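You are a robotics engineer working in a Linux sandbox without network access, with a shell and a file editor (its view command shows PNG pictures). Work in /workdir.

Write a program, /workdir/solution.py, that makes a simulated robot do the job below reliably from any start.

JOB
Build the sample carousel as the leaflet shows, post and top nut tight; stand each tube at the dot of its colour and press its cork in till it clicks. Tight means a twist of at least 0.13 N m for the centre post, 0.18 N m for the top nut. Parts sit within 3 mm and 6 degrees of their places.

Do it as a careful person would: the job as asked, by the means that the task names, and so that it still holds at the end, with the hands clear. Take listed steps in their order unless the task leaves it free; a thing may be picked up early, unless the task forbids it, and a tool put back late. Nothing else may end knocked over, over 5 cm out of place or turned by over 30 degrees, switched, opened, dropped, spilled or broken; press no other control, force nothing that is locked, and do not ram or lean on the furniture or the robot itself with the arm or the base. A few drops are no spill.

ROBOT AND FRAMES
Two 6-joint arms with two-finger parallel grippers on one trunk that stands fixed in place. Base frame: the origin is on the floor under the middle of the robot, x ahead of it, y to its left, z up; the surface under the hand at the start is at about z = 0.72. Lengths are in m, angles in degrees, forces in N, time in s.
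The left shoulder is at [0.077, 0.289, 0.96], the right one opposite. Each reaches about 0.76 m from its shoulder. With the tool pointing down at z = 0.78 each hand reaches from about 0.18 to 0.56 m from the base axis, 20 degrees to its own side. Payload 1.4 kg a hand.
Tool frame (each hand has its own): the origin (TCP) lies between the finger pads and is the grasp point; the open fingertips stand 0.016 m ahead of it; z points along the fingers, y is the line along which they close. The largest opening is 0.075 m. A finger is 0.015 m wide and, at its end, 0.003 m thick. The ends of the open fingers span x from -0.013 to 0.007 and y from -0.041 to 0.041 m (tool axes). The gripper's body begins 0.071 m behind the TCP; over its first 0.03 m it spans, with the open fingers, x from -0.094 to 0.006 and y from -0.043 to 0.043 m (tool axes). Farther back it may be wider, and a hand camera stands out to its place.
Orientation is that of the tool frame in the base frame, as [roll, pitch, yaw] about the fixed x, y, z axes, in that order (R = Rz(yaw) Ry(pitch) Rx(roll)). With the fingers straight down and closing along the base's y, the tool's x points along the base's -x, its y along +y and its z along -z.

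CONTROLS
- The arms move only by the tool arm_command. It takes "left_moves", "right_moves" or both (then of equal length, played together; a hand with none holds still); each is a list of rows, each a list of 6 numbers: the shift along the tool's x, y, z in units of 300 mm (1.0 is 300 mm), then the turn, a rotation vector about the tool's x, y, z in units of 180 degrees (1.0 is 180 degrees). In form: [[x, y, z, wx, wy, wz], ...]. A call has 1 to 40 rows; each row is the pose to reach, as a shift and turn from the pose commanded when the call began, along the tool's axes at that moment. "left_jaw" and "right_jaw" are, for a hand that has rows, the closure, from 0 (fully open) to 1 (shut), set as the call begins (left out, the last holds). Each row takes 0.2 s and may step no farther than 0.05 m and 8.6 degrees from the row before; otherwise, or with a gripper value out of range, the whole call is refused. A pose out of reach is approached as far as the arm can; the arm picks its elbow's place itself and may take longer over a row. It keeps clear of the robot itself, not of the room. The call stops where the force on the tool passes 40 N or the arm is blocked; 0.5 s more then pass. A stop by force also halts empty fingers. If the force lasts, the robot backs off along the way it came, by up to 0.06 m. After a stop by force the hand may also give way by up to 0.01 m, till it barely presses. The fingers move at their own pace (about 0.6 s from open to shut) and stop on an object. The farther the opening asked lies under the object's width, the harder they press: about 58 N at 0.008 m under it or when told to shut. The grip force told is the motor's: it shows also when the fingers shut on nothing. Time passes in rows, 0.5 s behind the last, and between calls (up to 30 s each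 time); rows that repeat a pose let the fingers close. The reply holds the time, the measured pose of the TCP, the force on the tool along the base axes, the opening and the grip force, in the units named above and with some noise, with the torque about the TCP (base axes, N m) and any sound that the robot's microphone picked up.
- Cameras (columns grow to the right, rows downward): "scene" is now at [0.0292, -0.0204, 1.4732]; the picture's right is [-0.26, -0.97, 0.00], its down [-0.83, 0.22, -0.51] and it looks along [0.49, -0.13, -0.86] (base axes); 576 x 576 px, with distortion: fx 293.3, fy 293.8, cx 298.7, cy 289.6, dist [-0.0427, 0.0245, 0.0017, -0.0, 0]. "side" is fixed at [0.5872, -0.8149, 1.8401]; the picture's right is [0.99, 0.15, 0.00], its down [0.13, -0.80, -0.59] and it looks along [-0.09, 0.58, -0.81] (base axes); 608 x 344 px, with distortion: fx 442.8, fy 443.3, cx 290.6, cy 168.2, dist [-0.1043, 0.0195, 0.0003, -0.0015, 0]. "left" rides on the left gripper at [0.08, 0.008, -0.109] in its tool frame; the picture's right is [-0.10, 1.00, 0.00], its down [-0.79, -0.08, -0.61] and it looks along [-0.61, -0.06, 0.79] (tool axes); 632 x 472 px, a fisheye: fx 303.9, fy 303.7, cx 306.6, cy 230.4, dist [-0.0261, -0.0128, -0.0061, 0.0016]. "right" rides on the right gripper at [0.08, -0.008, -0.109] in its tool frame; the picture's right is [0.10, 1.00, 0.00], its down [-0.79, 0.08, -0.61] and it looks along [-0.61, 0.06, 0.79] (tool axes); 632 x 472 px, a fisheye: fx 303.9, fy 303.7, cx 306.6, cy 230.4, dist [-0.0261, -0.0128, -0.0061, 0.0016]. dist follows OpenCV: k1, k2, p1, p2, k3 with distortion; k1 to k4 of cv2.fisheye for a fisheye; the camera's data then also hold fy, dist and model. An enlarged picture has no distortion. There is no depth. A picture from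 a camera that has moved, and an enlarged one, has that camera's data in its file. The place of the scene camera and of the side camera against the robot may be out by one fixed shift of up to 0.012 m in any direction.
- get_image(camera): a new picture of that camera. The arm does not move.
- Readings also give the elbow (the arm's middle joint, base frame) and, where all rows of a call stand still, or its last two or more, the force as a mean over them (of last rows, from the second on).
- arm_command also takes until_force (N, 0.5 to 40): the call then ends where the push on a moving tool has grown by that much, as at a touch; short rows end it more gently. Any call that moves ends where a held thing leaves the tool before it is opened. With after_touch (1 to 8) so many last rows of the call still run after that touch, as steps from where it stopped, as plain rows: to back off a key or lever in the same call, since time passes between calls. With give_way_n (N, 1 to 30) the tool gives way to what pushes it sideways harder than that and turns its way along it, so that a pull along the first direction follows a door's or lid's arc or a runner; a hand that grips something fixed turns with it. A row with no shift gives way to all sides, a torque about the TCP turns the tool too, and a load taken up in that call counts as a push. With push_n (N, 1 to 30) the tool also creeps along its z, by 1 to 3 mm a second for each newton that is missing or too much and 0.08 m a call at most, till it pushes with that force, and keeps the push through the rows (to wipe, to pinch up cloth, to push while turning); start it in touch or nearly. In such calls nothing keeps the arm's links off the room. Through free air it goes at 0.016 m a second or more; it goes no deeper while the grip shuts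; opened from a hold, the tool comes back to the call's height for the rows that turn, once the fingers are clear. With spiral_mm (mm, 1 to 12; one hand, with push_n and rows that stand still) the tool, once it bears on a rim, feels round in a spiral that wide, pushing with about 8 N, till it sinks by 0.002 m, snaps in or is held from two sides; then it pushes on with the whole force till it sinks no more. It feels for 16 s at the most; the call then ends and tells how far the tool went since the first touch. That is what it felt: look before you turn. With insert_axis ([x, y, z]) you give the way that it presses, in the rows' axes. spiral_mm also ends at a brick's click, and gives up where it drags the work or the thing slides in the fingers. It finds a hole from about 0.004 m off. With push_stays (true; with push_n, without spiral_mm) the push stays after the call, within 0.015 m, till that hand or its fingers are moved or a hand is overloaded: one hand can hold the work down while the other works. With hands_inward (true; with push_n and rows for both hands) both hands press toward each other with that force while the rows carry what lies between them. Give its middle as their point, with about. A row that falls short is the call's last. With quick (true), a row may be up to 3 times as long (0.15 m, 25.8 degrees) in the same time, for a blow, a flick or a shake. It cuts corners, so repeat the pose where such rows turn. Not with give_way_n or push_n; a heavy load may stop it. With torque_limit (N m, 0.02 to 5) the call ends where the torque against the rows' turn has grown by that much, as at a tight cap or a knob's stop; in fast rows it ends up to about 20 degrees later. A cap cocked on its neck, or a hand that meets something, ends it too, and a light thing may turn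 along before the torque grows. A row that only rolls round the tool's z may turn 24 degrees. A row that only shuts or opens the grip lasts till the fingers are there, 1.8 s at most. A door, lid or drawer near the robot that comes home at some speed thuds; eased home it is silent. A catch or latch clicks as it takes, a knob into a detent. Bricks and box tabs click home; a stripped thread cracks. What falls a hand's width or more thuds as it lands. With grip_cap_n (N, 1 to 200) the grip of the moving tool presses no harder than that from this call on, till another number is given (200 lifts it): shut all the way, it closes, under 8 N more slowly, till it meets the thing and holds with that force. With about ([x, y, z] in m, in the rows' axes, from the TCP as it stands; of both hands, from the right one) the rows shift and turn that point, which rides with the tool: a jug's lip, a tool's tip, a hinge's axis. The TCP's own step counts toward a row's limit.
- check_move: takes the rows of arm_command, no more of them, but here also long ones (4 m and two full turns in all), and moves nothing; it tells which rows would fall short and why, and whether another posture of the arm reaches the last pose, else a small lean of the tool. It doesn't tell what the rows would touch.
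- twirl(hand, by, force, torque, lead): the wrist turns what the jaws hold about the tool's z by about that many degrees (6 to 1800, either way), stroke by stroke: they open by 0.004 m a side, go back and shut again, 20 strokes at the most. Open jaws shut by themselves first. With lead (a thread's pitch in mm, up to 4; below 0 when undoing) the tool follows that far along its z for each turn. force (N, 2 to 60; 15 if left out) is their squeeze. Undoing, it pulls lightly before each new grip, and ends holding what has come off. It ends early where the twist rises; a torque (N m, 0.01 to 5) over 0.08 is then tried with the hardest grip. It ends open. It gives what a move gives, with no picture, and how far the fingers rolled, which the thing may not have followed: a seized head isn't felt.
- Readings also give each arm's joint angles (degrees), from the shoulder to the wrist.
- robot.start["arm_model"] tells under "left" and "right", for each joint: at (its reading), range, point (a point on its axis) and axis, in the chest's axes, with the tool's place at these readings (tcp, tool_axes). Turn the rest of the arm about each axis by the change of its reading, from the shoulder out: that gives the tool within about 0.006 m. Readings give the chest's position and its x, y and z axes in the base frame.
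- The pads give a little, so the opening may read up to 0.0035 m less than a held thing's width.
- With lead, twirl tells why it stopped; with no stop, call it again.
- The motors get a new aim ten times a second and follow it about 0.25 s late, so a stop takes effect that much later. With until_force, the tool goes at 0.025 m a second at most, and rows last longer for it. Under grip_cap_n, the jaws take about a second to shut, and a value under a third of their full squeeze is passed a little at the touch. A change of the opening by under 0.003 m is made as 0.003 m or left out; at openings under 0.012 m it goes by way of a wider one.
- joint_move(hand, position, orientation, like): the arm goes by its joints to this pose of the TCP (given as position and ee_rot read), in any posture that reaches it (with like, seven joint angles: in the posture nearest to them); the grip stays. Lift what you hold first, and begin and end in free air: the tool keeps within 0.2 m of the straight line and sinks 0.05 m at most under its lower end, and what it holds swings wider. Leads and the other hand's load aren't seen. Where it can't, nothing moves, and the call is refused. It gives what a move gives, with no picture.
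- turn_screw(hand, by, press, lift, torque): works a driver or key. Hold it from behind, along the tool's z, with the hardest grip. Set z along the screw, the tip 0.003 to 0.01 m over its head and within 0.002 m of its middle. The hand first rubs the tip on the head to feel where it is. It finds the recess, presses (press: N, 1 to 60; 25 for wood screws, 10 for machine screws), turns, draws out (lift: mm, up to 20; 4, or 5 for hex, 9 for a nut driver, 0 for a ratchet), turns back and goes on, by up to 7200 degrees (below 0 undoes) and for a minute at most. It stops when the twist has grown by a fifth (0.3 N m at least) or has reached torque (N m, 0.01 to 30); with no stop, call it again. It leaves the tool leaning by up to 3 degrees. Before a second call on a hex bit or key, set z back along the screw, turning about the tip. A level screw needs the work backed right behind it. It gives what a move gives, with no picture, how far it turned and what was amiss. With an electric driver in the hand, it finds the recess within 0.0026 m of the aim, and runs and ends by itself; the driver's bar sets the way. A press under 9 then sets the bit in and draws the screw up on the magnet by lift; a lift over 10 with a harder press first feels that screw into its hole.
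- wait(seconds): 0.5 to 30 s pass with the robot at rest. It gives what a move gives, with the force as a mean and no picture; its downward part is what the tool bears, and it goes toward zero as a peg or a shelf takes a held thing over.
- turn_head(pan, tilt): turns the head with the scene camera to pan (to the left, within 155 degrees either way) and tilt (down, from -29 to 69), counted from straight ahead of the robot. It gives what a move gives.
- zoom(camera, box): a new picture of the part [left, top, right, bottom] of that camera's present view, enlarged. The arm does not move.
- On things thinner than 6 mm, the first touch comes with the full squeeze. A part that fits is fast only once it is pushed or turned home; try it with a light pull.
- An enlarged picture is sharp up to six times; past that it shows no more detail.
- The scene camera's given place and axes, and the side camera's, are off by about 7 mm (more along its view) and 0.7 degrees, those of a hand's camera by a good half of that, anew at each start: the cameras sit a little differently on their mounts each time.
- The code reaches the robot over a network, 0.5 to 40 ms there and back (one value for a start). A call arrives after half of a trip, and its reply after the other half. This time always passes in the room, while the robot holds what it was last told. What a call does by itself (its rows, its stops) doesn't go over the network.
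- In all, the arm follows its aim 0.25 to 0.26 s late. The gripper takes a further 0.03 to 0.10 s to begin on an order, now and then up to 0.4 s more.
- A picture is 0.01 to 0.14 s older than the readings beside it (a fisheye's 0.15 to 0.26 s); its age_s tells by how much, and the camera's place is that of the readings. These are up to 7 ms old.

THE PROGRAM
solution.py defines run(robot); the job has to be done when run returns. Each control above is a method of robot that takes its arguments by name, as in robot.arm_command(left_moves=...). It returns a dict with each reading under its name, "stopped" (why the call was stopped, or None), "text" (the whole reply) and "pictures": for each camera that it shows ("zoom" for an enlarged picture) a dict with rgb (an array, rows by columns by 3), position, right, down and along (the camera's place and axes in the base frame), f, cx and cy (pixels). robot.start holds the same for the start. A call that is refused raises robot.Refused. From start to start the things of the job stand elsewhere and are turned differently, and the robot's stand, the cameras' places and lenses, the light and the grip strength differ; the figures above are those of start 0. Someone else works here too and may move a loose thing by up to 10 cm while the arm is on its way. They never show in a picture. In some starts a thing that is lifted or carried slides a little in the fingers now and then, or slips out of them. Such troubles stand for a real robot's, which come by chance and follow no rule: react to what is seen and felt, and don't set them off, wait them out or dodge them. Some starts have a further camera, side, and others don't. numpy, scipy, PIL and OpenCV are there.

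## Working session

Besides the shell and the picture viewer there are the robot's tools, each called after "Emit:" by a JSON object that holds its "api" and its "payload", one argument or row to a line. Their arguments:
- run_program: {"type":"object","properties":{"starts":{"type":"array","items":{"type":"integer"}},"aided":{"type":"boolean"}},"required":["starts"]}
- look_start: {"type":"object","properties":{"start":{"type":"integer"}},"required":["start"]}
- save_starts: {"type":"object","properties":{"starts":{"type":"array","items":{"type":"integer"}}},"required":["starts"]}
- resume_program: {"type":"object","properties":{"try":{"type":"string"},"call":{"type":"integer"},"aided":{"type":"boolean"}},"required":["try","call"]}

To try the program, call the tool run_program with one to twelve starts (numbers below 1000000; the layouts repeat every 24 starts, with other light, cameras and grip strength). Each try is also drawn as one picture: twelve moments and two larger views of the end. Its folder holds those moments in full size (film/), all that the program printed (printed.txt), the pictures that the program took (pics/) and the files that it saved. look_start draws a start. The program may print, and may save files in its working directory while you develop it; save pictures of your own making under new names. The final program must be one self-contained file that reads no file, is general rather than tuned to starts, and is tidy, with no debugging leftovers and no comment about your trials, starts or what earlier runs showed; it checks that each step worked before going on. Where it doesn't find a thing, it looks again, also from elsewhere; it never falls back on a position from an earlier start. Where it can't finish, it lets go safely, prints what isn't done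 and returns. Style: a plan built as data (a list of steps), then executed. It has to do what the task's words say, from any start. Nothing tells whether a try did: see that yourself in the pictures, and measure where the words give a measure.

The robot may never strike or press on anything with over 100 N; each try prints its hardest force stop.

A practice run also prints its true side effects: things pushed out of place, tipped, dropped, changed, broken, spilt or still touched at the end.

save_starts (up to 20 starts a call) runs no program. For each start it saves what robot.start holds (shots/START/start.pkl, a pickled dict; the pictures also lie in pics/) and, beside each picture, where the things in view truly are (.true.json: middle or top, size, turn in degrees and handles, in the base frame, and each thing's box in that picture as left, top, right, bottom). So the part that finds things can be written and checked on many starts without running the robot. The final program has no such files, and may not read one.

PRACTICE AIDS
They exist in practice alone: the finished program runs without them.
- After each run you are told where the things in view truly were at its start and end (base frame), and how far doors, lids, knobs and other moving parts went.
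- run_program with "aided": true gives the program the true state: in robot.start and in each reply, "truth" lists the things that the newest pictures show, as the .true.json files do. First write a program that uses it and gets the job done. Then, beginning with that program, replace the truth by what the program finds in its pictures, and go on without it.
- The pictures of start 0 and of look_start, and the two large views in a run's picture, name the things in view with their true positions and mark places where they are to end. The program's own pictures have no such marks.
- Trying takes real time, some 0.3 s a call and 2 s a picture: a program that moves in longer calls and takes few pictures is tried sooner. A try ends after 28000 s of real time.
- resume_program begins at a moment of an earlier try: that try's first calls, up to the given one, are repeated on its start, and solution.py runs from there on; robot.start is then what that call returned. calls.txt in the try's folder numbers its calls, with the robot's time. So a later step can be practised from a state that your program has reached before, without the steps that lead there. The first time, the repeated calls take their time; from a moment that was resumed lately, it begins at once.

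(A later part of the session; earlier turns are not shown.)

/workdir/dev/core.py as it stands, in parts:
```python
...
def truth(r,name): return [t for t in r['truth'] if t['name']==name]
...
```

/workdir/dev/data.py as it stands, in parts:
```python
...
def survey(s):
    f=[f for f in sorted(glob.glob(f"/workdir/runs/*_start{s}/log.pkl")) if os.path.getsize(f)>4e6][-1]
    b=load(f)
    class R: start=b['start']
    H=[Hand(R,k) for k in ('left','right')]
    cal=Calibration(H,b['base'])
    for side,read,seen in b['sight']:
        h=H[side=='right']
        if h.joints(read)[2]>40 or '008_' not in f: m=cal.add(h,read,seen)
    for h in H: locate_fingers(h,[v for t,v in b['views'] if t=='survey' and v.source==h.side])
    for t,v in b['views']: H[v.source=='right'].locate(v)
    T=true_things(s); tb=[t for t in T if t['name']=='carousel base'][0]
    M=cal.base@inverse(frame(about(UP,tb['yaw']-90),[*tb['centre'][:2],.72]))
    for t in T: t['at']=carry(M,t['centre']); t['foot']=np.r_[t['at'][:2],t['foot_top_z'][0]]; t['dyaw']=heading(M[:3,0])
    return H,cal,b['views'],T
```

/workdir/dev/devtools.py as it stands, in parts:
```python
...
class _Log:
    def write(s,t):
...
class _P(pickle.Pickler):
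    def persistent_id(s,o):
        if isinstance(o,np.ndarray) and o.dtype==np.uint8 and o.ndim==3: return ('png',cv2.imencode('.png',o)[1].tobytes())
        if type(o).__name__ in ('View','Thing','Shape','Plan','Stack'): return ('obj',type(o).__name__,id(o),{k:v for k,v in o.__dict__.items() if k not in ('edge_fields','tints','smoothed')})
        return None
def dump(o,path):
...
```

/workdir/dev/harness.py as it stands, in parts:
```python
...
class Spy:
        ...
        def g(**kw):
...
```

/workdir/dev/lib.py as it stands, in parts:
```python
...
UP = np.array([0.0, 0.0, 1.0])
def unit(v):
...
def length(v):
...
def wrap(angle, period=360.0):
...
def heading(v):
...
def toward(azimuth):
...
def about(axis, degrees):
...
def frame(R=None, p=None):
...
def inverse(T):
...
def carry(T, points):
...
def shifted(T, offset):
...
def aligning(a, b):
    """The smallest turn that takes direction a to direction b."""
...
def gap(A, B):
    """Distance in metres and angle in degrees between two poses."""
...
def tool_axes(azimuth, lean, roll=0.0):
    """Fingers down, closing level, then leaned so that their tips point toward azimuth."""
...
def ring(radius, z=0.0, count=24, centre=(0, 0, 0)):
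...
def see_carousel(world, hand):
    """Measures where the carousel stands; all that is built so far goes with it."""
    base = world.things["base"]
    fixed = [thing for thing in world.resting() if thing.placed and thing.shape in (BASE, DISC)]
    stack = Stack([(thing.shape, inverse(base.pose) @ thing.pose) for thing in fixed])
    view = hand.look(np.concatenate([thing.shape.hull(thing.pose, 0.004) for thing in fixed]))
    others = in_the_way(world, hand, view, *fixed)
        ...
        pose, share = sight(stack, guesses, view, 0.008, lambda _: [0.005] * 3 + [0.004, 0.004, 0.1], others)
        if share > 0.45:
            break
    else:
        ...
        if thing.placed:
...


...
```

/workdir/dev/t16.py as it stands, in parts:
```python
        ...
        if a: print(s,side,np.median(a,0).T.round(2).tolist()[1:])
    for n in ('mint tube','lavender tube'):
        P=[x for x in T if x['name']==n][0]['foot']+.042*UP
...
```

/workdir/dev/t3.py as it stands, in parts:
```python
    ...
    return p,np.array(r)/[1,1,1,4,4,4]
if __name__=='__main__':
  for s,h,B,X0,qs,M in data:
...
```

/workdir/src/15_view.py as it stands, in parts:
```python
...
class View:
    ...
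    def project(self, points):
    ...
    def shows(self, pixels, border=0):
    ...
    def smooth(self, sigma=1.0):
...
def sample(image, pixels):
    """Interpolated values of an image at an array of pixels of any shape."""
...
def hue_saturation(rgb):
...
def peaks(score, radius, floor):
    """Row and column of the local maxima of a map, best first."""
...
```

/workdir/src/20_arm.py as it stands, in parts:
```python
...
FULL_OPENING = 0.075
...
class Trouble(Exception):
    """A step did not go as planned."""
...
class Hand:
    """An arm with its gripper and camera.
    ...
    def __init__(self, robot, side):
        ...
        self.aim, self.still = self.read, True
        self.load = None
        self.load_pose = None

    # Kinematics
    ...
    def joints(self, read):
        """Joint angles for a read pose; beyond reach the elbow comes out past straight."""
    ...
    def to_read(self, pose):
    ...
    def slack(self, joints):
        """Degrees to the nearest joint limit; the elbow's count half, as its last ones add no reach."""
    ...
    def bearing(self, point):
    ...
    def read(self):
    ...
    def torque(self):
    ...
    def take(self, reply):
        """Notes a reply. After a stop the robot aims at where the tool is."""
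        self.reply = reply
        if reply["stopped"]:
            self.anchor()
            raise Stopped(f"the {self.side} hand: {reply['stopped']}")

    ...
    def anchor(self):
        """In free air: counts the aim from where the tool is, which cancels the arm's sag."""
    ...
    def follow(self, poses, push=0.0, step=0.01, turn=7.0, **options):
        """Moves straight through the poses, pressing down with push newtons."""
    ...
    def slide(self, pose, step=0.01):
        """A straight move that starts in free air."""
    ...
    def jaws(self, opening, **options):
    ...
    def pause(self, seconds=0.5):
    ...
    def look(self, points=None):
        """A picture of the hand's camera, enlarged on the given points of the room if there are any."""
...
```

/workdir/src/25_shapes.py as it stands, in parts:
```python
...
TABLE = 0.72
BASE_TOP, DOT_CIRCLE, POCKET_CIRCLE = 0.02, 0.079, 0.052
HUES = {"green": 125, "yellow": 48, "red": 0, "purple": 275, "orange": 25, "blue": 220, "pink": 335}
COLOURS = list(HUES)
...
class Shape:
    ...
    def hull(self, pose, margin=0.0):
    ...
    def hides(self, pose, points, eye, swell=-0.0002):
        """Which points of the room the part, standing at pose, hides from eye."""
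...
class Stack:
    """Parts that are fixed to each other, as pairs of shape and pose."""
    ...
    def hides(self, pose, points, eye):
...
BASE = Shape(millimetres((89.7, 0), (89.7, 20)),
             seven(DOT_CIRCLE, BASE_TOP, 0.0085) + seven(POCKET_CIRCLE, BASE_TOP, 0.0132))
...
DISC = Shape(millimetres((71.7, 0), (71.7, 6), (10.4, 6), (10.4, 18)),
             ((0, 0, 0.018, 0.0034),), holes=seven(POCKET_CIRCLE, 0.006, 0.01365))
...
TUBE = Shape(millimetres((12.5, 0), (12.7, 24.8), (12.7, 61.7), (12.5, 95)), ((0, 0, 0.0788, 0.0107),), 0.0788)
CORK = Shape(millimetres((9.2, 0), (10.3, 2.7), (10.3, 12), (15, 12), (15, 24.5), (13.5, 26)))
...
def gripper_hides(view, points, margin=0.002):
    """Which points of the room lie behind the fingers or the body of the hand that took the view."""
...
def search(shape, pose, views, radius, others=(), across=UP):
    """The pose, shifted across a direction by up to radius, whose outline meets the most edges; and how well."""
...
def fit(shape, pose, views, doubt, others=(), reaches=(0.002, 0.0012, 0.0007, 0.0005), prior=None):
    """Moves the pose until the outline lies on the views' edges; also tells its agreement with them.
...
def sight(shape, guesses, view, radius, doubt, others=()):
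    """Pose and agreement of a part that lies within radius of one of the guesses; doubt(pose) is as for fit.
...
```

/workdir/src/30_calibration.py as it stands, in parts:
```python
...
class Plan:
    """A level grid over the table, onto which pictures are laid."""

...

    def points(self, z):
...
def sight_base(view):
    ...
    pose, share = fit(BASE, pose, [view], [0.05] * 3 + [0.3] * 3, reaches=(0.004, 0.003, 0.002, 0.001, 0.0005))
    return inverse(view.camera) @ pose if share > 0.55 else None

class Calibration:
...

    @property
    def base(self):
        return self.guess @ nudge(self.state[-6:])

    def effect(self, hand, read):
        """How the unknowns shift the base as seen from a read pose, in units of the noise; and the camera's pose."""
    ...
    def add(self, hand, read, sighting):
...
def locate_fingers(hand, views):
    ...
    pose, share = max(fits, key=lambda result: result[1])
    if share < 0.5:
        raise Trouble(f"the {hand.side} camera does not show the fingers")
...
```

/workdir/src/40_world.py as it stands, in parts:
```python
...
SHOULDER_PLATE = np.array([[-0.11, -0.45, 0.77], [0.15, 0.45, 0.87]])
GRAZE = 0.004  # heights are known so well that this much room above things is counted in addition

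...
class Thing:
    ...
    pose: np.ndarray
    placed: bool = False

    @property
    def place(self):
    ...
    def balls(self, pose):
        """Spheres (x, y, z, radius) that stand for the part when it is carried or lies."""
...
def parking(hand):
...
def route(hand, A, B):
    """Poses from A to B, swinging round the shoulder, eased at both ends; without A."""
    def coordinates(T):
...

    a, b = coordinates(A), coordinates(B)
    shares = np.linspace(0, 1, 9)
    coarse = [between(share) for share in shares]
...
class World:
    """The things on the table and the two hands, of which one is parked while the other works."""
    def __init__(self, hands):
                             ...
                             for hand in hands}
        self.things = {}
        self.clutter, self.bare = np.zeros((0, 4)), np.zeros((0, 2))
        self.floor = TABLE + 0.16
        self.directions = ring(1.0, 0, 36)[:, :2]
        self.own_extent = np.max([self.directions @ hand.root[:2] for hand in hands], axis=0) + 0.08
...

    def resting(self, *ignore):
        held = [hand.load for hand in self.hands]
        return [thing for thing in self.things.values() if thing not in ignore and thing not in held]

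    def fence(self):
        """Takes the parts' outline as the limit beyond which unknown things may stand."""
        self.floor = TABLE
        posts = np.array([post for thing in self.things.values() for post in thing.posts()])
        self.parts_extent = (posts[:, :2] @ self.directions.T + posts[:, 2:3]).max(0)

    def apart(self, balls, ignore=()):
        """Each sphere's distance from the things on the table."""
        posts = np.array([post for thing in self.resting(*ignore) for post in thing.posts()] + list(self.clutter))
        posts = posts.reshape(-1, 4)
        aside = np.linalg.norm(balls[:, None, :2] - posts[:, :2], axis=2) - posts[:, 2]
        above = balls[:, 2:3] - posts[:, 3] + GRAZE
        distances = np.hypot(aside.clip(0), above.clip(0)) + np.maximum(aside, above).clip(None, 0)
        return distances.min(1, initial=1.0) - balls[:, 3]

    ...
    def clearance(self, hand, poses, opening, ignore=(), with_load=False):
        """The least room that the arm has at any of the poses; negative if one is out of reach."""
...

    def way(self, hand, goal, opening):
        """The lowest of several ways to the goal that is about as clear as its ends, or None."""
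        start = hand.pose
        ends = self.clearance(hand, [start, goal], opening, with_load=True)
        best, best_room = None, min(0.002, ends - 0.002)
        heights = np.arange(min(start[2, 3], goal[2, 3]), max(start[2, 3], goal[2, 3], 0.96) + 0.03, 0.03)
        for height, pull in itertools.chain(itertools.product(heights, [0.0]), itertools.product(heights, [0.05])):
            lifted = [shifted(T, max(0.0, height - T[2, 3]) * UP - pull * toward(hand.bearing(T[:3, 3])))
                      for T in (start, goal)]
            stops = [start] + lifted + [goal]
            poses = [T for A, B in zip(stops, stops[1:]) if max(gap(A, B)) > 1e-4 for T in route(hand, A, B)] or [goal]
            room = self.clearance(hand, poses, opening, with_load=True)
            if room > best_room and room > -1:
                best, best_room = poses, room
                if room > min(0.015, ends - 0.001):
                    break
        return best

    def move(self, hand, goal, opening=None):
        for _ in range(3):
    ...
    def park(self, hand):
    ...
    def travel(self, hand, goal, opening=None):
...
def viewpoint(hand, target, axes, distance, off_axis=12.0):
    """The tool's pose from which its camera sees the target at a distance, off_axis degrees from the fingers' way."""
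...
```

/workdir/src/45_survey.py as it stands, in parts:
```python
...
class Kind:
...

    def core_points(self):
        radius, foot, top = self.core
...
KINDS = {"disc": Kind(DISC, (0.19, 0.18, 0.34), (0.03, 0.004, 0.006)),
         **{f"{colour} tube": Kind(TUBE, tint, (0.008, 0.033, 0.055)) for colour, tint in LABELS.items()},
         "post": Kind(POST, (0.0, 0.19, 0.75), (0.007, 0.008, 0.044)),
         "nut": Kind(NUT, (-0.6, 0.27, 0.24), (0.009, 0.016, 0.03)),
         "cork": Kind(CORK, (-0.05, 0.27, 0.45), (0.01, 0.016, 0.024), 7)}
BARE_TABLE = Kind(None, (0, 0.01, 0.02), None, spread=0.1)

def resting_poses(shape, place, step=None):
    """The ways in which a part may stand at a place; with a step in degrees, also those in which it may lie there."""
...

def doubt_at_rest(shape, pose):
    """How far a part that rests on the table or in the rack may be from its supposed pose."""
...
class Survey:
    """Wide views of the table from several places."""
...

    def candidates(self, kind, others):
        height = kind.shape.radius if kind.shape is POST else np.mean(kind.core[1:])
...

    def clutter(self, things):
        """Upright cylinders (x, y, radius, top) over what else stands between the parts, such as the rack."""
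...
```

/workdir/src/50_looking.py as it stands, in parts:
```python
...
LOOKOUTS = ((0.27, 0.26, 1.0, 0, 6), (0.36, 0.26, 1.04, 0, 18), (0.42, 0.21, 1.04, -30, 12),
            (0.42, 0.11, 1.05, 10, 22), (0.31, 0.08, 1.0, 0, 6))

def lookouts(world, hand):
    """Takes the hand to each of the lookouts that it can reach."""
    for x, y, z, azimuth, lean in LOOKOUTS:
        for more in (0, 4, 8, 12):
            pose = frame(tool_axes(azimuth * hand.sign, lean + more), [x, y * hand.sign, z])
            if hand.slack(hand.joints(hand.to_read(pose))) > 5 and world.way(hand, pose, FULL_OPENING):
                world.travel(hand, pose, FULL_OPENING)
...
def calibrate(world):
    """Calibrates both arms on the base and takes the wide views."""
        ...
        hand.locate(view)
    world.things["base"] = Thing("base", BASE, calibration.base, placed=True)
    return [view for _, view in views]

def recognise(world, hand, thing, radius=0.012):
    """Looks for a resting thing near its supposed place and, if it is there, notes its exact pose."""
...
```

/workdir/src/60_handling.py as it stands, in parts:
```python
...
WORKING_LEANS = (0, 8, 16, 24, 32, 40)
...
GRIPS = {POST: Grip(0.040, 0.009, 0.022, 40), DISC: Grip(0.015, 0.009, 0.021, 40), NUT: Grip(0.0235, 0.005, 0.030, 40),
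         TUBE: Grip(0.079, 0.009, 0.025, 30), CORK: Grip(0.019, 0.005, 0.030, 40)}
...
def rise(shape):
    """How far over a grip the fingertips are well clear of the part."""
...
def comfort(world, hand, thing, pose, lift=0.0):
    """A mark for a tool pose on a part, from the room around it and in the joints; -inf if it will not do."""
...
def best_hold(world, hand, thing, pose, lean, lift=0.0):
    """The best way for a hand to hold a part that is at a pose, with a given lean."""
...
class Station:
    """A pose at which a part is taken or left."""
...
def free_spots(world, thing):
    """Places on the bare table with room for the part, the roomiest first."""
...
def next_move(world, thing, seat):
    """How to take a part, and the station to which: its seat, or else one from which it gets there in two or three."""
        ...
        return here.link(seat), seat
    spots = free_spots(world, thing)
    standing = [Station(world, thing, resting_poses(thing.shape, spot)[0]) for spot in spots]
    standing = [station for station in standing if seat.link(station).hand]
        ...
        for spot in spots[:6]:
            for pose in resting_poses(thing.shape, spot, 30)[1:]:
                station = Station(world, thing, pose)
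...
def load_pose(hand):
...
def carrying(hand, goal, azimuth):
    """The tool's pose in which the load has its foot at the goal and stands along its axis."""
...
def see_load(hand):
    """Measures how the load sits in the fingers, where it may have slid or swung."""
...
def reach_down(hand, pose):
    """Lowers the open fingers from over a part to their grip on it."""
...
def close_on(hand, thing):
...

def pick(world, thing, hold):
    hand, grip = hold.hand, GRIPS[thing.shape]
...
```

```bash
cd /workdir
python3 - <<'E'
p='src/20_arm.py'; s=open(p).read()
s=s.replace("""        self.load = None
        self.load_pose = None
""","""        self.load = self.load_pose = None
        self.heard = ""
""")
s=s.replace("""        self.reply = reply
        if reply["stopped"]:""","""        self.reply = reply
        self.heard += str(reply.get("heard", ""))
        if reply["stopped"]:""")
open(p,'w').write(s)

p='src/30_calibration.py'; s=open(p).read()
s=s.replace("share > 0.55","share > 0.45").replace("share < 0.5:","share < 0.2:")
open(p,'w').write(s)

p='src/40_world.py'; s=open(p).read()
s=s.replace("""    placed: bool = False
""","""    placed: bool = False
    examined: bool = False
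""")
s=s.replace("self.things = {}","self.things = []\n        self.may_lie, self.misses = {\"post\"}, []")
a=s.index("    def resting(self"); b=s.index("    def apart(")
s=s[:a]+'''    def resting(self, *ignore):
        held = [hand.load for hand in self.hands]
        return [thing for thing in self.things if thing not in ignore and thing not in held]

    def get(self, kind):
        for thing in self.things:
            if thing.kind == kind:
                return thing
        raise Trouble(f"the {kind} is not to be seen")

    def fence(self):
        """Takes the parts' outline as the limit beyond which unknown things may stand."""
        posts = np.array([post for thing in self.things for post in thing.posts()])
        extent = (posts[:, :2] @ self.directions.T + posts[:, 2:3]).max(0)
        self.parts_extent = np.maximum(extent, self.parts_extent) if self.fenced else extent
        self.floor, self.fenced = TABLE, True

'''+s[b:]
s=s.replace("        self.floor = TABLE + 0.16\n","        self.floor, self.fenced = OVER_ALL, False\n")
s=s.replace("GRAZE = 0.004","OVER_ALL = TABLE + 0.16\nGRAZE = 0.004")
a=s.index("    def way(self"); b=s.index("    def move(self")
s=s[:a]+'''    def way(self, hand, goal, opening):
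        """Poses up, across and down to the goal, as low as is well clear of everything; or None."""
        start, options = hand.pose, []
        room = partial(self.clearance, hand, opening=opening, with_load=True)
        needs = [min(0.002, room([T]) - 0.002) for T in (start, goal)]
        heights = np.arange(min(start[2, 3], goal[2, 3]), max(start[2, 3], goal[2, 3], 0.96) + 0.03, 0.025)
        for pull, height in itertools.product((0.0, 0.05), heights):
            A, B = (shifted(T, max(0.0, height - T[2, 3]) * UP - pull * toward(hand.bearing(T[:3, 3])))
                    for T in (start, goal))
            up, across, down = route(hand, start, A), route(hand, A, B) or [B], route(hand, B, goal)
            clear = room(across + [A] * bool(up))
            if clear > max(min(needs), -1) and all(room(leg) > need for leg, need in zip((up, down), needs) if leg):
                if clear > 0.015:
                    return up + across + down
                options.append((clear - 0.02 * (height + pull), up + across + down))
        return max(options, key=lambda option: option[0])[1] if options else None

'''+s[b:]
s=s.replace("""    a, b = coordinates(A), coordinates(B)
""","""    if max(gap(A, B)) < 1e-4:
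        return []
    a, b = coordinates(A), coordinates(B)
""")
open(p,'w').write(s)

p='src/45_survey.py'; s=open(p).read()
s=s.replace("""    def core_points(self):""","""    @property
    def middle(self):
        return (self.core[1] + self.core[2]) / 2

    def core_points(self):""")
a=s.index("def resting_poses"); b=s.index("def doubt_at_rest")
s=s[:a]+'''def resting_poses(kind, place, step=None):
    """The ways in which a part may stand at a place; with a step in degrees, also those in which it may lie there."""
    foot = np.r_[place[:2], TABLE]
    if kind.shape is DISC:
        return [frame(about(UP, yaw), foot) for yaw in np.arange(0, 360 / 7, 360 / 7 / 12)]
    poses = [frame(p=foot)]
    for yaw in range(0, 360, step) if step else ():
        R = about(UP, yaw) @ about([0, 1, 0], 90)
        poses.append(frame(R, foot + kind.shape.radius * UP - R[:, 2] * kind.middle))
    return poses


'''+s[b:]
a=s.index("    def candidates("); b=s.index("    def clutter(")
s=s[:a]+'''    def candidates(self, kind, height, others):
        """Places at which something at a height over the table has the colour of a kind of part."""
        likeness = self.likeness(kind, self.plan.points(TABLE + height)).astype(np.float32)
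        for x, y, radius, _ in (post for other in others for post in other.posts()):
            likeness[np.linalg.norm(self.plan.xy - [x, y], axis=2) < radius + 0.002] = 0
        inner, outer = (cv2.GaussianBlur(likeness, (0, 0), size * kind.shape.radius / self.plan.cell)
                        for size in (0.5, 1.5))
        cells = peaks(inner - 0.8 * outer, 6, 0.02)[:4 + 2 * kind.count]
        return [self.plan.place(cell, TABLE) for cell in cells]

    def judge(self, kind, poses, others):
        """A mark for a part near one of several poses at one place, and its best pose there."""
        place = poses[0][:3, 3]
        nearest = sorted(self.views, key=lambda view: (not view.shows(view.project(place), 20),
                                                       length(view.camera[:3, 3] - place)))[:4]
        results = [search(kind.shape, pose, nearest, 0.007 if kind.shape.height < 0.05 else 0.009, others)
                   for pose in poses]
        pose = max(results, key=lambda result: result[1])[0]
        pose = fit(kind.shape, pose, nearest, doubt_at_rest(kind.shape, pose), others, (0.003, 0.0015))[0]
        edges = search(kind.shape, pose, nearest, 0.0008, others)[1]
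        return edges * math.sqrt(self.likeness(kind, carry(pose, kind.core_points())).mean()), pose

    def options(self, name, may_lie, others):
        """Mark and thing for each place at which a kind of part may stand or lie."""
        kind = KINDS[name]
        trials = [resting_poses(kind, place) for place in self.candidates(kind, kind.middle, others)]
        if may_lie and kind.shape is not DISC:
            trials += [resting_poses(kind, place, 12)[1:] for place in self.candidates(kind, kind.shape.radius, others)]
        return [(mark, Thing(name, kind.shape, pose)) for mark, pose in (self.judge(kind, poses, others) for poses in trials)]

    def find(self, wanted, others, may_lie, misses):
        """The wanted parts, so many of each kind, with their marks; the best mark wins each place.

        Places at which a closer look has missed a part count for less.
        """
        options = [(mark * 0.5 ** sum(kind == name and length(place - thing.place) < 0.015 for kind, place in misses), thing)
                   for name in wanted if wanted[name] for mark, thing in self.options(name, name in may_lie, others)]
        found, taken = [], list(others)
        for mark, thing in sorted(options, key=lambda option: -option[0]):
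            if sum(other.kind == thing.kind for other, _ in found) < wanted[thing.kind]:
                if mark > 0.04 and not any(map(thing.overlaps, taken)):
                    found.append((thing, mark))
                    taken.append(thing)
        return found

    def bare(self, things):
        """Places between the parts at which the table is bare or has only a part on it."""
        bare = self.likeness(BARE_TABLE, self.plan.points(TABLE)) > 0.3
        for x, y, radius, _ in (post for thing in things if thing.shape is not TUBE for post in thing.posts()):
            bare[np.linalg.norm(self.plan.xy - [x, y], axis=2) < radius + 0.015] = True
        cells = cv2.erode(bare.astype(np.uint8), cv2.getStructuringElement(cv2.MORPH_ELLIPSE, (17, 17)))[::3, ::3] > 0
        places, directions = self.plan.xy[::3, ::3][cells], ring(1.0, 0, 36)[:, :2]
        extent = np.max([directions @ thing.place[:2] for thing in things], axis=0)
        return places[(places @ directions.T < extent).all(1)]

'''+s[b:]
open(p,'w').write(s)

p='src/50_looking.py'; s=open(p).read()
s=s.replace('''def lookouts(world, hand):
    """Takes the hand to each of the lookouts that it can reach."""
    for x, y, z, azimuth, lean in LOOKOUTS:
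        for more in (0, 4, 8, 12):
            pose = frame(tool_axes(azimuth * hand.sign, lean + more), [x, y * hand.sign, z])
''','''def lookouts(world, hand, aside=0.0):
    """Takes the hand to each of the lookouts that it can reach, shifted outward by `aside`."""
    for x, y, z, azimuth, lean in LOOKOUTS:
        for more in (0, 4, 8, 12):
            pose = frame(tool_axes(azimuth * hand.sign, lean + more), [x, (y + aside) * hand.sign, z])
''')
s=s.replace('''world.things["base"] = Thing("base", BASE, calibration.base, placed=True)''','''world.things.append(Thing("base", BASE, calibration.base, placed=True))''')
a=s.index("def recognise(")
s=s[:a]+'''def take_stock(world, views):
    """Finds all loose parts in the wide views. Those that have not moved keep their closer measured poses."""
    survey = Survey(views, world.get("base").pose)
    built = [thing for thing in world.things if thing.placed]
    wanted = {name: kind.count - sum(thing.kind == name for thing in built) for name, kind in KINDS.items()}
    known = [thing for thing in world.things if thing.examined and not thing.placed]
    world.things = list(built)
    for thing, _ in survey.find(wanted, built, world.may_lie, world.misses):
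        same = [old for old in known if old.kind == thing.kind and length(old.place - thing.place) < 0.008]
        world.things.append(same[0] if same else thing)
    world.clutter = survey.clutter(world.things)
    world.fence()
    world.bare = np.r_[world.bare, survey.bare(world.things)]


def go_and_see(world, target):
    """Takes a hand to where it has a good view of a point."""
    for hand in sorted(world.hands, key=lambda hand: length(hand.root - target)):
        for lean, turn, distance in itertools.product((15, 0, 30, 45, -15), (0, -30, 30), (0.28, 0.34, 0.4)):
            pose = viewpoint(hand, target, tool_axes(hand.bearing(target) + turn, lean), distance, 18)
            if hand.slack(hand.joints(hand.to_read(pose))) > 6:
                if world.clearance(hand, [pose], FULL_OPENING) > 0.01 and world.way(hand, pose, FULL_OPENING):
                    world.travel(hand, pose, FULL_OPENING)
                    return hand
    raise Trouble("no hand gets a free view")


def recognise(world, hand, thing, guesses):
    """Looks for a resting part near the guessed poses, and notes its exact pose."""
    view = hand.look(np.concatenate([thing.shape.hull(guess, 0.012) for guess in guesses]))
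    pose, share = sight(thing.shape, guesses, view, 0.012, partial(doubt_at_rest, thing.shape), world.resting(thing))
    thing.examined = share > 0.25
    if not thing.examined:
        world.misses.append((thing.kind, thing.place))
        raise Trouble(f"the {thing.kind} is not where it was")
    thing.pose = pose


def examine(world, thing):
    """A closer look at a part that may lie: the wide views do not tell its ends apart."""
    kind = KINDS[thing.kind]
    middle = carry(thing.pose, kind.middle * UP)
    recognise(world, go_and_see(world, middle), thing, [thing.pose] + resting_poses(kind, middle, 10))


def in_the_way(world, hand, view, *ignore):
    """The things that may hide others in a view."""
    held = [Thing(hand.load.kind, hand.load.shape, view.tool @ hand.load_pose)] if hand.load else []
    return world.resting(*ignore) + held


def by_colour(base, view, others):
    """Of the base's seven poses that look alike but for the dots' colours, the one that the view shows."""
    dots = carry(base, ring(DOT_CIRCLE, BASE_TOP, 7))
    pixels = view.project(dots)
    shown = view.shows(pixels, 4) & ~gripper_hides(view, dots)
    for other in others:
        shown &= ~other.shape.hides(other.pose, dots, view.camera[:3, 3], 0.003)
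    hues = hue_saturation(sample(view.smooth(3), pixels))[0]
    misses = [np.abs(wrap(hues - np.roll(list(HUES.values()), step)))[shown].clip(0, 40).sum() + 25 * bool(step)
              for step in range(7)]
    return base @ frame(about(UP, np.argmin(misses) * 360 / 7))


def carousel(world):
    """The base and, once it is on, the disc; and their common shape."""
    fixed = [thing for thing in world.things if thing.placed and thing.shape in (BASE, DISC)]
    return fixed, Stack([(thing.shape, inverse(fixed[0].pose) @ thing.pose) for thing in fixed])


def move_carousel(world, pose):
    """Notes a new pose of the base; all that is built so far goes with it."""
    change = frame(about(UP, heading(pose[:3, 0])), pose[:3, 3]) @ inverse(world.get("base").pose)
    for thing in world.things:
        if thing.placed:
            thing.pose = change @ thing.pose


def see_carousel(world, hand, radius=0.008):
    """Measures where the carousel stands, and tells the view."""
    base, (fixed, stack) = world.get("base"), carousel(world)
    view = hand.look(np.concatenate([thing.shape.hull(thing.pose, radius / 2) for thing in world.things if thing.placed]))
    others = in_the_way(world, hand, view, *fixed)
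    for yaws in ([0], range(-24, 25, 4)):
        guesses = [base.pose @ frame(about(UP, yaw)) for yaw in yaws]
        pose, share = sight(stack, guesses, view, radius, lambda _: [0.005] * 3 + [0.004, 0.004, 0.1], others)
        if share > 0.5:
            move_carousel(world, pose)
            move_carousel(world, by_colour(base.pose, view, in_the_way(world, hand, view, base)))
            return view
    raise Trouble("the carousel is not where it was")


def look_again(world, aside):
    """Finds the carousel and the loose parts anew."""
    world.floor = OVER_ALL
    views = [hand.look() for hand in world.hands for _ in lookouts(world, hand, aside)]
    base = world.get("base")
    move_carousel(world, search(carousel(world)[1], base.pose, views, 0.11)[0])
    see_carousel(world, go_and_see(world, base.place + 0.04 * UP), 0.014)
    take_stock(world, views)
'''
open(p,'w').write(s)

p='src/60_handling.py'; s=open(p).read()
s=s.replace("resting_poses(thing.shape, spot)[0]","resting_poses(kind, spot)[0]").replace("resting_poses(thing.shape, spot, 30)","resting_poses(kind, spot, 30)").replace("    spots = free_spots(world, thing)\n","    kind, spots = KINDS[thing.kind], free_spots(world, thing)\n")
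a=s.index("def pick(")
s=s[:a]+'''def lift_clear(world, hand, least=0.0):
    """Raises the hand straight up until its load is clear of what it stood in."""
    start, load = hand.pose, load_pose(hand)
    for height in np.arange(least, 0.11, 0.01):
        if world.apart(hand.load.balls(shifted(load, (height - 0.012) * UP))).min() > 0.003:
            break
    hand.follow([shifted(start, height * UP)])


def pick(world, thing, hold):
    """Takes a part and lifts it; False if a closer look shows that the hold does not serve."""
    hand, grip = hold.hand, GRIPS[thing.shape]
    world.travel(hand, shifted(grip.pose(thing.pose, hold.azimuth, hold.lean), rise(thing.shape) * UP), grip.opening)
    recognise(world, hand, thing, [thing.pose])
    pose = grip.pose(thing.pose, hold.azimuth, hold.lean)
    if comfort(world, hand, thing, pose) == -math.inf:
        return False
    reach_down(hand, pose)
    close_on(hand, thing)
    hand.load, hand.load_pose = thing, inverse(hand.pose) @ thing.pose
    lift_clear(world, hand, 0.04)
    see_load(hand)
    return True


def let_go(hand):
    """Opens the fingers and takes them straight up off the part."""
    thing, hand.load = hand.load, None
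    hand.jaws(GRIPS[thing.shape].opening)
    hand.slide(shifted(hand.pose, rise(thing.shape) * UP))


def put_down(world, hand, goal, azimuth):
    """Leaves the load on the table."""
    world.travel(hand, shifted(carrying(hand, goal, azimuth), 0.03 * UP))
    see_load(hand)
    pose = carrying(hand, goal, azimuth)
    hand.slide(shifted(pose, 0.008 * UP))
    hand.anchor()
    hand.follow([pose], 4, 0.004)
    hand.follow([pose], 1.5)
    left = load_pose(hand)
    hand.load.pose = frame(aligning(left[:3, 2], goal[:3, 2]) @ left[:3, :3], np.r_[left[:2, 3], goal[2, 3]])
    let_go(hand)


def fetch(world, thing, seat, lift):
    """Takes a part in a grip that serves at its seat, by way of other places if need be; tells the hold there."""
    if thing.kind in world.may_lie and not thing.examined:
        examine(world, thing)
    for _ in range(6):
        final = Station(world, thing, seat, WORKING_LEANS, lift)
        hold, station = next_move(world, thing, final)
        if pick(world, thing, hold):
            then = station.hold(hold.hand, hold.lean)
            if station is final:
                return then
            put_down(world, then.hand, station.pose, then.azimuth)
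    raise Trouble(f"the {thing.kind} does not get to its place")
'''
open(p,'w').write(s)
E
cat > src/70_assembly.py <<'E'


# ---------------------------------------------------------------------------
# Fitting the parts together
# ---------------------------------------------------------------------------

PROBES = [np.zeros(3)] * 3 + list(ring(0.0015, 0, 4))
SCREW_PUSH = 12
CORK_PUSHES = (16, 22, 25, 28, 31, 34)


@dataclass(frozen=True)
class Seat:
    """Where a part belongs on another one.

    `catches` are the heights over the seat at which its foot has to find a hole or a stud, from the top down;
    `rest` is the most by which it may stay over the seat when it has found them all.
    """

    on: str
    place: tuple
    catches: tuple
    rest: float

    def pose(self, world):
        return world.get(self.on).pose @ frame(p=self.place)


SEATS = {"post": Seat("base", (0, 0, 0.0206), (0.0114,), 0.006),
         "disc": Seat("base", (0, 0, 0.0706), (0.027,), 0.002),
         "nut": Seat("base", (0, 0, 0.0886), (0.009,), 0.007),
         **{f"{colour} tube": Seat("base", tuple(place), (0.0666, 0.01), 0.003)
            for colour, place in zip(COLOURS, ring(POCKET_CIRCLE, 0.01, 7))}}


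def cork_seat(tube):
    return Seat(tube, (0, 0, 0.083), (0.012,), 0.007)


def see_on_carousel(world, hand, view, thing, guess, heights=(0.0,)):
    """The pose of a part, held or not, that is at one of several heights over a guess."""
    others = world.resting(thing) if thing is hand.load else in_the_way(world, hand, view, thing)
    doubt = [0.001, 0.001, 0.002, 0.015, 0.015, 0.05 if thing.shape is DISC else 1e-6]
    pose, share = sight(thing.shape, [shifted(guess, z * UP) for z in heights], view, 0.003, lambda _: doubt, others)
    if share < 0.25:
        raise Trouble(f"the {thing.kind} is not where it should be")
    return pose


def work_in(hand, seat, azimuth, catch, guide=None):
    """Takes the load's foot past a height over its seat at which it may catch, and tries around if it does.

    A load that passes through a hole at the height `guide` is swung about it.
    """
    def go(height, push):
        foot = height * UP + correction
        axes = None if guide is None else aligning(UP, unit(guide * UP - foot))
        hand.follow([carrying(hand, seat @ frame(axes, foot), azimuth)], push, 0.004)
        return carry(inverse(seat), load_pose(hand)[:3, 3])

    correction = np.zeros(3)
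    for probe in PROBES:
        go(catch + 0.004, 0)
        offset = go(catch - 0.007, 2)
        if offset[2] < catch - 0.0035:
            return True
        go(catch + 0.011, 0)
        correction = ((correction + probe - offset) * [1, 1, 0]).clip(-0.003, 0.003)
    return False


def holes_over_pockets(world, hand, seat, lift):
    """The best of the azimuths at which the held disc's holes are over the base's pockets."""
    azimuths = np.arange(7) * 360 / 7 - heading((inverse(seat) @ carrying(hand, seat, 0) @ hand.load_pose)[:3, 0])
    return max(azimuths, key=lambda azimuth: comfort(world, hand, hand.load, carrying(hand, seat, azimuth), lift))


def bring_home(world, thing, seat):
    """Fetches a part and lowers it into its seat; tells the hand, which still holds it, and its azimuth."""
    lift = seat.catches[0] + 0.024
    hold = fetch(world, thing, seat.pose(world), lift)
    hand, azimuth = hold.hand, hold.azimuth
    for _ in range(4):
        if thing.shape is DISC:
            azimuth = holes_over_pockets(world, hand, seat.pose(world), lift)
        world.travel(hand, shifted(carrying(hand, seat.pose(world), azimuth), lift * UP))
        see_load(hand)
        view = see_carousel(world, hand)
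        if thing.shape is CORK:
            tube = world.get(seat.on)
            tube.pose = see_on_carousel(world, hand, view, tube, tube.pose)
        goal = seat.pose(world)
        if thing.shape is DISC:
            azimuth -= wrap(heading((inverse(goal) @ carrying(hand, goal, azimuth) @ hand.load_pose)[:3, 0]), 360 / 7)
        hand.slide(shifted(carrying(hand, goal, azimuth), (lift - 0.012) * UP), 0.005)
        hand.anchor()
        if all(work_in(hand, goal, azimuth, catch, guide) for catch, guide in zip(seat.catches, (None,) + seat.catches)):
            hand.follow([carrying(hand, goal, azimuth)], 3, 0.005)
            view = see_carousel(world, hand)
            pose = see_on_carousel(world, hand, view, thing, load_pose(hand), (0, -0.004, 0.004, -0.008, 0.008))
            offset = carry(inverse(seat.pose(world)), pose[:3, 3])
            if offset[2] < seat.rest and length(offset[:2]) < 0.003:
                thing.pose, hand.load_pose = pose, inverse(hand.pose) @ pose
                return hand, azimuth
        hand.follow([shifted(carrying(hand, goal, azimuth), lift * UP)])
    raise Trouble(f"the {thing.kind} does not go in")


def set_in_place(world, kind):
    thing = world.get(kind)
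    hand, azimuth = bring_home(world, thing, SEATS[kind])
    hand.follow([carrying(hand, frame(SEATS[kind].pose(world)[:3, :3], thing.place), azimuth)], 0)
    thing.placed = True
    let_go(hand)
    thing.pose = see_on_carousel(world, hand, see_carousel(world, hand), thing, thing.pose)


def press_cork(world, tube):
    """Presses a cork into a tube, harder and harder until it clicks."""
    corks = [thing for thing in world.things if thing.kind == "cork" and not thing.placed]
    if not corks:
        raise Trouble("no further cork is to be seen")
    cork, seat = max(corks, key=lambda thing: length(thing.place - world.get("base").place)), cork_seat(tube)
    hand, azimuth = bring_home(world, cork, seat)
    pose, hand.heard = carrying(hand, seat.pose(world), azimuth), ""
    for push in CORK_PUSHES:
        hand.follow([pose], push, 0.008)
        hand.pause()
        if hand.heard:
            break
    hand.follow([pose], 0)
    if not hand.heard:
        raise Trouble(f"the cork of the {tube} does not click")
    cork.pose, cork.placed = seat.pose(world), True
    let_go(hand)


def longest_stroke(world, thing):
    """Hand and tool poses of the longest clockwise turn that a hand can give a standing part."""
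    options = []
    for hand, lean in itertools.product(world.hands, WORKING_LEANS[1:]):
        azimuths = hand.bearing(thing.place) + np.arange(100, -101, -10)
        poses = [GRIPS[thing.shape].pose(frame(p=thing.place), azimuth, lean) for azimuth in azimuths]
        for good, run in itertools.groupby(poses, lambda pose: comfort(world, hand, thing, pose) > 5):
            run = list(run)
            if good and len(run) > 3:
                options.append((10 * len(run) - 2 * lean, hand, [shifted(pose, -thing.place) for pose in run]))
    if not options:
        raise Trouble(f"no hand can turn the {thing.kind}")
    return max(options, key=lambda option: option[0])[1:]


def turn_once(hand, thing, arc, twist):
    """One stroke along the poses of an arc, pressing down so that the base stays; True if it met the twist."""
    close_on(hand, thing)
    hand.follow(arc[:1], SCREW_PUSH)
    at, resisted = 0, 0
    while at < len(arc) - 1 and resisted < 2:
        ahead = arc[at + 1:at + (2 if resisted else 4)]
        hand.follow(ahead, SCREW_PUSH, turn=5.1)
        at += len(ahead)
        resisted = resisted + 1 if hand.torque[2] > twist else 0
    hand.follow([arc[at]], 0)
    hand.jaws(GRIPS[thing.shape].opening)
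    if resisted < 2:
        hand.follow(arc[at - 1::-1], step=0.03, turn=8.4)
    return resisted == 2


def tighten(world, kind, twist):
    """Screws a part down in strokes until it sits on its seat and resists with more than the twist."""
    thing, seat = world.get(kind), SEATS[kind]
    hand, arc = longest_stroke(world, thing)
    hover, tight = rise(thing.shape) * UP, False
    for _ in range(14):
        world.travel(hand, shifted(arc[0], thing.place + hover), GRIPS[thing.shape].opening)
        thing.pose = see_on_carousel(world, hand, see_carousel(world, hand), thing, thing.pose, (0, -0.002))
        if tight and thing.place[2] - seat.pose(world)[2, 3] < 0.001:
            return
        poses = [shifted(pose, np.r_[seat.pose(world)[:2, 3], thing.place[2]]) for pose in arc]
        reach_down(hand, poses[0])
        tight = any(turn_once(hand, thing, poses, twist) for _ in range(4))
        hand.slide(shifted(hand.pose, hover))
    raise Trouble(f"the {kind} does not get tight")
E
cat > src/80_plan.py <<'E'


# ---------------------------------------------------------------------------
# The plan
# ---------------------------------------------------------------------------

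ATTEMPTS = 5


@dataclass(frozen=True)
class Step:
    """Steps of one stage may be done in any order."""

    stage: int
    text: str
    part: str
    action: callable


def make_plan(world):
    def reach(colour):
        places = [thing.place for thing in world.things if thing.kind == f"{colour} tube"]
        return min((length(place - hand.root) for place in places for hand in world.hands), default=1.0)

    tubes = [f"{colour} tube" for colour in sorted(COLOURS, key=reach)]
    return [Step(1, "stand the post on the base's stud", "post", partial(set_in_place, kind="post")),
            Step(2, "tighten the post", "post", partial(tighten, kind="post", twist=0.24)),
            Step(3, "slide the disc onto the post", "disc", partial(set_in_place, kind="disc")),
            Step(4, "set the top nut on the post", "nut", partial(set_in_place, kind="nut")),
            Step(5, "tighten the top nut", "nut", partial(tighten, kind="nut", twist=0.28)),
            *[Step(6, f"stand the {tube} at its dot", tube, partial(set_in_place, kind=tube)) for tube in tubes],
            *[Step(7, f"press a cork into the {tube}", "cork", partial(press_cork, tube=tube)) for tube in tubes]]


def free_hand(world, hand):
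    """Leaves a hand empty and open above the things: what it still holds goes onto the table."""
    hand.pause()
    thing = hand.load
    if thing and hand.opening > GRIPS[thing.shape].width / 2:
        lift_clear(world, hand, 0.01)
        held = hand.load_pose[:3, 2]
        lean = math.degrees(math.atan2(-held[0], -held[2]))
        poses = [pose for spot in free_spots(world, thing)[:8] for pose in resting_poses(KINDS[thing.kind], spot, 45)]
        options = [(best_hold(world, hand, thing, pose, lean), pose) for pose in poses]
        hold, pose = max(options, key=lambda option: option[0].mark + 20 * option[1][2, 2])
        put_down(world, hand, pose, hold.azimuth)
    elif gap(hand.pose, parking(hand))[0] > 0.03:
        if thing:
            world.things.remove(thing)
        hand.load = None
        hand.jaws(max(hand.opening + 0.008, 0.036))
        hand.slide(shifted(hand.pose, max(0.0, OVER_ALL + 0.02 - hand.pose[2, 3]) * UP))


def recover(world, step, attempt):
    world.may_lie.add(step.part)
    for hand in world.hands:
        free_hand(world, hand)
    look_again(world, (0.0, 0.05, -0.04)[attempt % 3])


def execute(world, plan):
    """Works off the plan, and takes each step out of it once it is done and checked."""
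    failures = dict.fromkeys(plan, 0)
    upset = None
    while plan and failures[plan[0]] < ATTEMPTS:
        step = plan[0]
        try:
            if upset:
                recover(world, upset, sum(failures.values()))
            upset = step
            step.action(world)
            upset = None
            print("done:", plan.pop(0).text)
        except Trouble as trouble:
            print(f"trouble with '{step.text}': {trouble}")
            failures[step] += 1
            plan.sort(key=lambda other: (other.stage, failures[other] // 2))


def run(robot):
    world = World([Hand(robot, side) for side in ("left", "right")])
    plan = make_plan(world)
    try:
        take_stock(world, calibrate(world))
        plan = make_plan(world)
        execute(world, plan)
    except (Trouble, robot.Refused) as trouble:
        print("giving up:", trouble)
    for hand in world.hands:
        try:
            if plan:
                free_hand(world, hand)
            world.park(hand)
        except (Trouble, robot.Refused) as trouble:
            print(f"the {hand.side} hand stays where it is: {trouble}")
    for step in plan:
        print("not done:", step.text)
E
python3 build.py; cd dev; cat > t15.py <<'E'
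from data import *; import time,sys,copy
NAMES={'mint':'green','chamomile':'yellow','hibiscus':'red','lavender':'purple','marigold':'orange','cornflower':'blue','rose':'pink'}
def kind(t):
    n=t['name']; w=n.split()
    return NAMES[w[0]]+' tube' if w[0] in NAMES else w[-1]
if __name__=='__main__':
  for s in map(int,sys.argv[1:]):
    H,cal,V,T=survey(s); t0=time.time()
    S=Survey([v for t,v in V if t=='survey'],cal.base); base=Thing('base',BASE,cal.base,True)
    F=S.find({n:k.count+1 for n,k in KINDS.items()},[base],{'post'},[]); out=[]; cnt={}; th_=[base]
    for th,m in F:
        cnt[th.kind]=cnt.get(th.kind,0)+1
        mid=carry(th.pose,UP*th.shape.height/2); d=min(length((mid-t['at'])[:2]) for t in T if kind(t)==th.kind)*1e3
        if cnt[th.kind]>KINDS[th.kind].count: out.append('(%s %d)'%(th.kind[:3],m*100) if m>.1 else '')
        else:
            th_.append(th)
            if th.kind!='cork' or cnt['cork']==7: out.append('%s %d%s'%(th.kind[:3],m*100,'!%d'%d if d>7 and th.kind!='cork' else ''))
    print(s,' '.join(o for o in out if o),'%.0fs'%(time.time()-t0),flush=True)
    W=World(H); W.things=th_; W.clutter=S.clutter(th_); W.fence(); W.bare=S.bare(th_)
    for h in H: h.robot=None; h.reply={k:v for k,v in h.reply.items() if k!='pictures'}
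    os.makedirs('w',exist_ok=True); dump(W,f'w/{s}.pkl')
E
(python3 t15.py 0 1 2 3 4 5 13 & python3 t15.py 6 7 8 9 10 11 18; wait) 2>&1 | cut -c1-200
```

```text
0 nut 48 cor 40 dis 34 ora 32 pin 24 pur 23 (cor 22) (nut 22) blu 18 pos 16!9 red 11 (pos 11) yel 10 gre 8 21s
Traceback (most recent call last):
  File "/workdir/dev/t15.py", line 8, in <module>
    H,cal,V,T=survey(s); t0=time.time()
              ~~~~~~^^^
  File "/workdir/dev/data.py", line 8, in survey
    cal=Calibration(H,b['base'])
                      ~^^^^^^^^
KeyError: 'base'
6 dis 63 cor 53 nut 47 yel 27 (cor 26) ora 24 blu 23 pur 23 red 22 pos 22!10 pin 21 (nut 19) gre 15 23s
7 cor 55 dis 42 nut 38 ora 30 yel 30 blu 30 pin 28 (cor 26) red 25 gre 20 (nut 20) pur 19 pos 19!31 (pos 11) 22s
8 cor 50 nut 44 ora 39!7 yel 33 pos 32 pur 28!7 dis 27 pin 27 blu 26 red 23 (nut 21) (cor 18) gre 10 21s
9 nut 39 dis 38 cor 33 pur 23 (cor 22) (nut 21) pin 20 pos 19 ora 18 red 16 blu 13 (pos 11) yel 8 gre 7 22s
Traceback (most recent call last):
  File "/workdir/dev/t15.py", line 8, in <module>
    H,cal,V,T=survey(s); t0=time.time()
              ~~~~~~^^^
  File "/workdir/dev/data.py", line 8, in survey
    cal=Calibration(H,b['base'])
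                      ~^^^^^^^^
KeyError: 'base'
```

```bash
cd /workdir/dev; sed -i 's/if os.path.getsize(f)>4e6\]/if os.path.getsize(f)>4e6 and "011_" not in f]/' data.py; (python3 t15.py 1 2 3 4 5 & python3 t15.py 10 11 13 18; wait) 2>&1 | cut -c1-200
cat > t22.py <<'E'
"""planning only: do grips exist for all parts?"""
from devtools import *; from lib import *; import time
def getw(s):
    W=load(f'w/{s}.pkl')
    for t in W.things: t.shape=BASE if t.kind=='base' else KINDS[t.kind].shape
    for h in W.hands: h.reply=dict(h.reply)
    return W
def at(h,pose):
    r=h.to_read(pose); h.reply[h.side+'_position']=r[:3,3]; h.reply[h.side+'_ee_rot']=Rotation.from_matrix(r[:3,:3]).as_euler('xyz',degrees=True)
def go(W,h,pose,op):
    at(W.other(h),parking(W.other(h)))
    w=W.way(h,pose,op); at(h,pose); return '' if w else 'NOWAY'
def sim(W,t,seat):
    out=''; lift=seat.catches[0]+.024
    for i in range(4):
        final=Station(W,t,seat.pose(W),WORKING_LEANS,lift)
        try: hold,st=next_move(W,t,final)
        except Trouble: return out+'FAIL'
        h=hold.hand; g=GRIPS[t.shape]; P=g.pose(t.pose,hold.azimuth,hold.lean)
        out+=go(W,h,shifted(P,rise(t.shape)*UP),g.opening); h.load,h.load_pose=t,inverse(P)@t.pose; at(h,shifted(P,.04*UP))
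        then=st.hold(h,hold.lean); Q=carrying(h,st.pose,then.azimuth); out+=go(W,h,shifted(Q,(lift if st is final else .03)*UP),g.width); h.load=None
        t.pose=st.pose; at(h,shifted(Q,rise(t.shape)*UP)); out+='%s%d:%d'%(h.side[0],hold.lean,hold.mark)+('' if st is final else '>' if t.upright else '~')
        if st is final: t.placed=True; return out
    return out+'LOOP'
if __name__=='__main__':
  for s in map(int,sys.argv[1:]):
    W=getw(s); t0=time.time(); out=[]
    for h in W.hands: at(h,parking(h))
    for st in make_plan(W):
        k=st.action.keywords
        try:
            if st.action.func is set_in_place: out.append(k['kind'][:3]+' '+sim(W,W.get(k['kind']),SEATS[k['kind']]))
            elif st.action.func is tighten: h,arc=longest_stroke(W,W.get(k['kind'])); out.append('[%s%d %d]'%(h.side[0],round(math.degrees(math.acos(-arc[0][2,2]))),10*len(arc)-10))
            else:
                c=max([t for t in W.things if t.kind=='cork' and not t.placed],key=lambda t:length(t.place-W.get('base').place)); out.append(sim(W,c,cork_seat(k['tube'])))
        except Trouble as e: out.append('TROUBLE %s'%e)
    print(s,' '.join(out),'bare %d'%len(W.bare),'%.0fs'%(time.time()-t0),flush=True)
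E
sed -i "s/('View','Thing','Shape','Plan','Stack')/('View','Thing','Shape','Plan','Stack')/" devtools.py; timeout 400 python3 t22.py 0 6
```

```text
Traceback (most recent call last):
  File "/workdir/dev/t15.py", line 8, in <module>
    H,cal,V,T=survey(s); t0=time.time()
              ~~~~~~^^^
  File "/workdir/dev/data.py", line 8, in survey
    cal=Calibration(H,b['base'])
                      ~^^^^^^^^
KeyError: 'base'
1 dis 52 nut 48 cor 47 yel 29 ora 28 pin 28 blu 28 pur 22 red 21 (cor 20) (nut 19) gre 13 pos 13 (pos 11) 22s
2 dis 57 cor 53 nut 43 pin 36 ora 34 yel 32 pos 30 pur 28 (cor 28) blu 25 red 23 (nut 21) gre 19 21s
3 cor 43 nut 41 dis 40 ora 36 pos 32 red 29 blu 29 pin 29 (cor 27) (nut 26) yel 26 pur 24 gre 17 21s
4 dis 71 cor 55 nut 53 pin 42 ora 39 pur 33 blu 32 pos 31 yel 27 (cor 23) (nut 22) gre 17 red 17 (pos 13) (ora 10) 21s
5 blu 27 cor 27 (cor 27) nut 27 pin 25!9 pur 21!9 yel 20 (nut 19) red 19 pos 16 gre 14 ora 14 21s
0 pos r-100:9~r-44:9>r16:18 [r8 200] dis r0:13 nut r16:18 [r8 200] pur l16:18>r16:14 pin l32:13 blu r48:14>r16:15 yel l40:12 gre l56:14>r16:15 red l60:13>r16:15 ora l68:10>r32:13 l24:16>r24:14 l32:13 r16:14 r16:14 r16:13 r16:14 r24:13 bare 1193 156s
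6 pos FAIL [r8 200] dis r16:15 nut r16:18 [r8 200] ora l32:13 pur l40:10 yel r16:15 pin l16:15 red l40:11 gre l24:14 blu l24:14 l16:13 r16:12 r16:14 r16:15 r24:14 r16:14 l16:15 bare 992 52s
```

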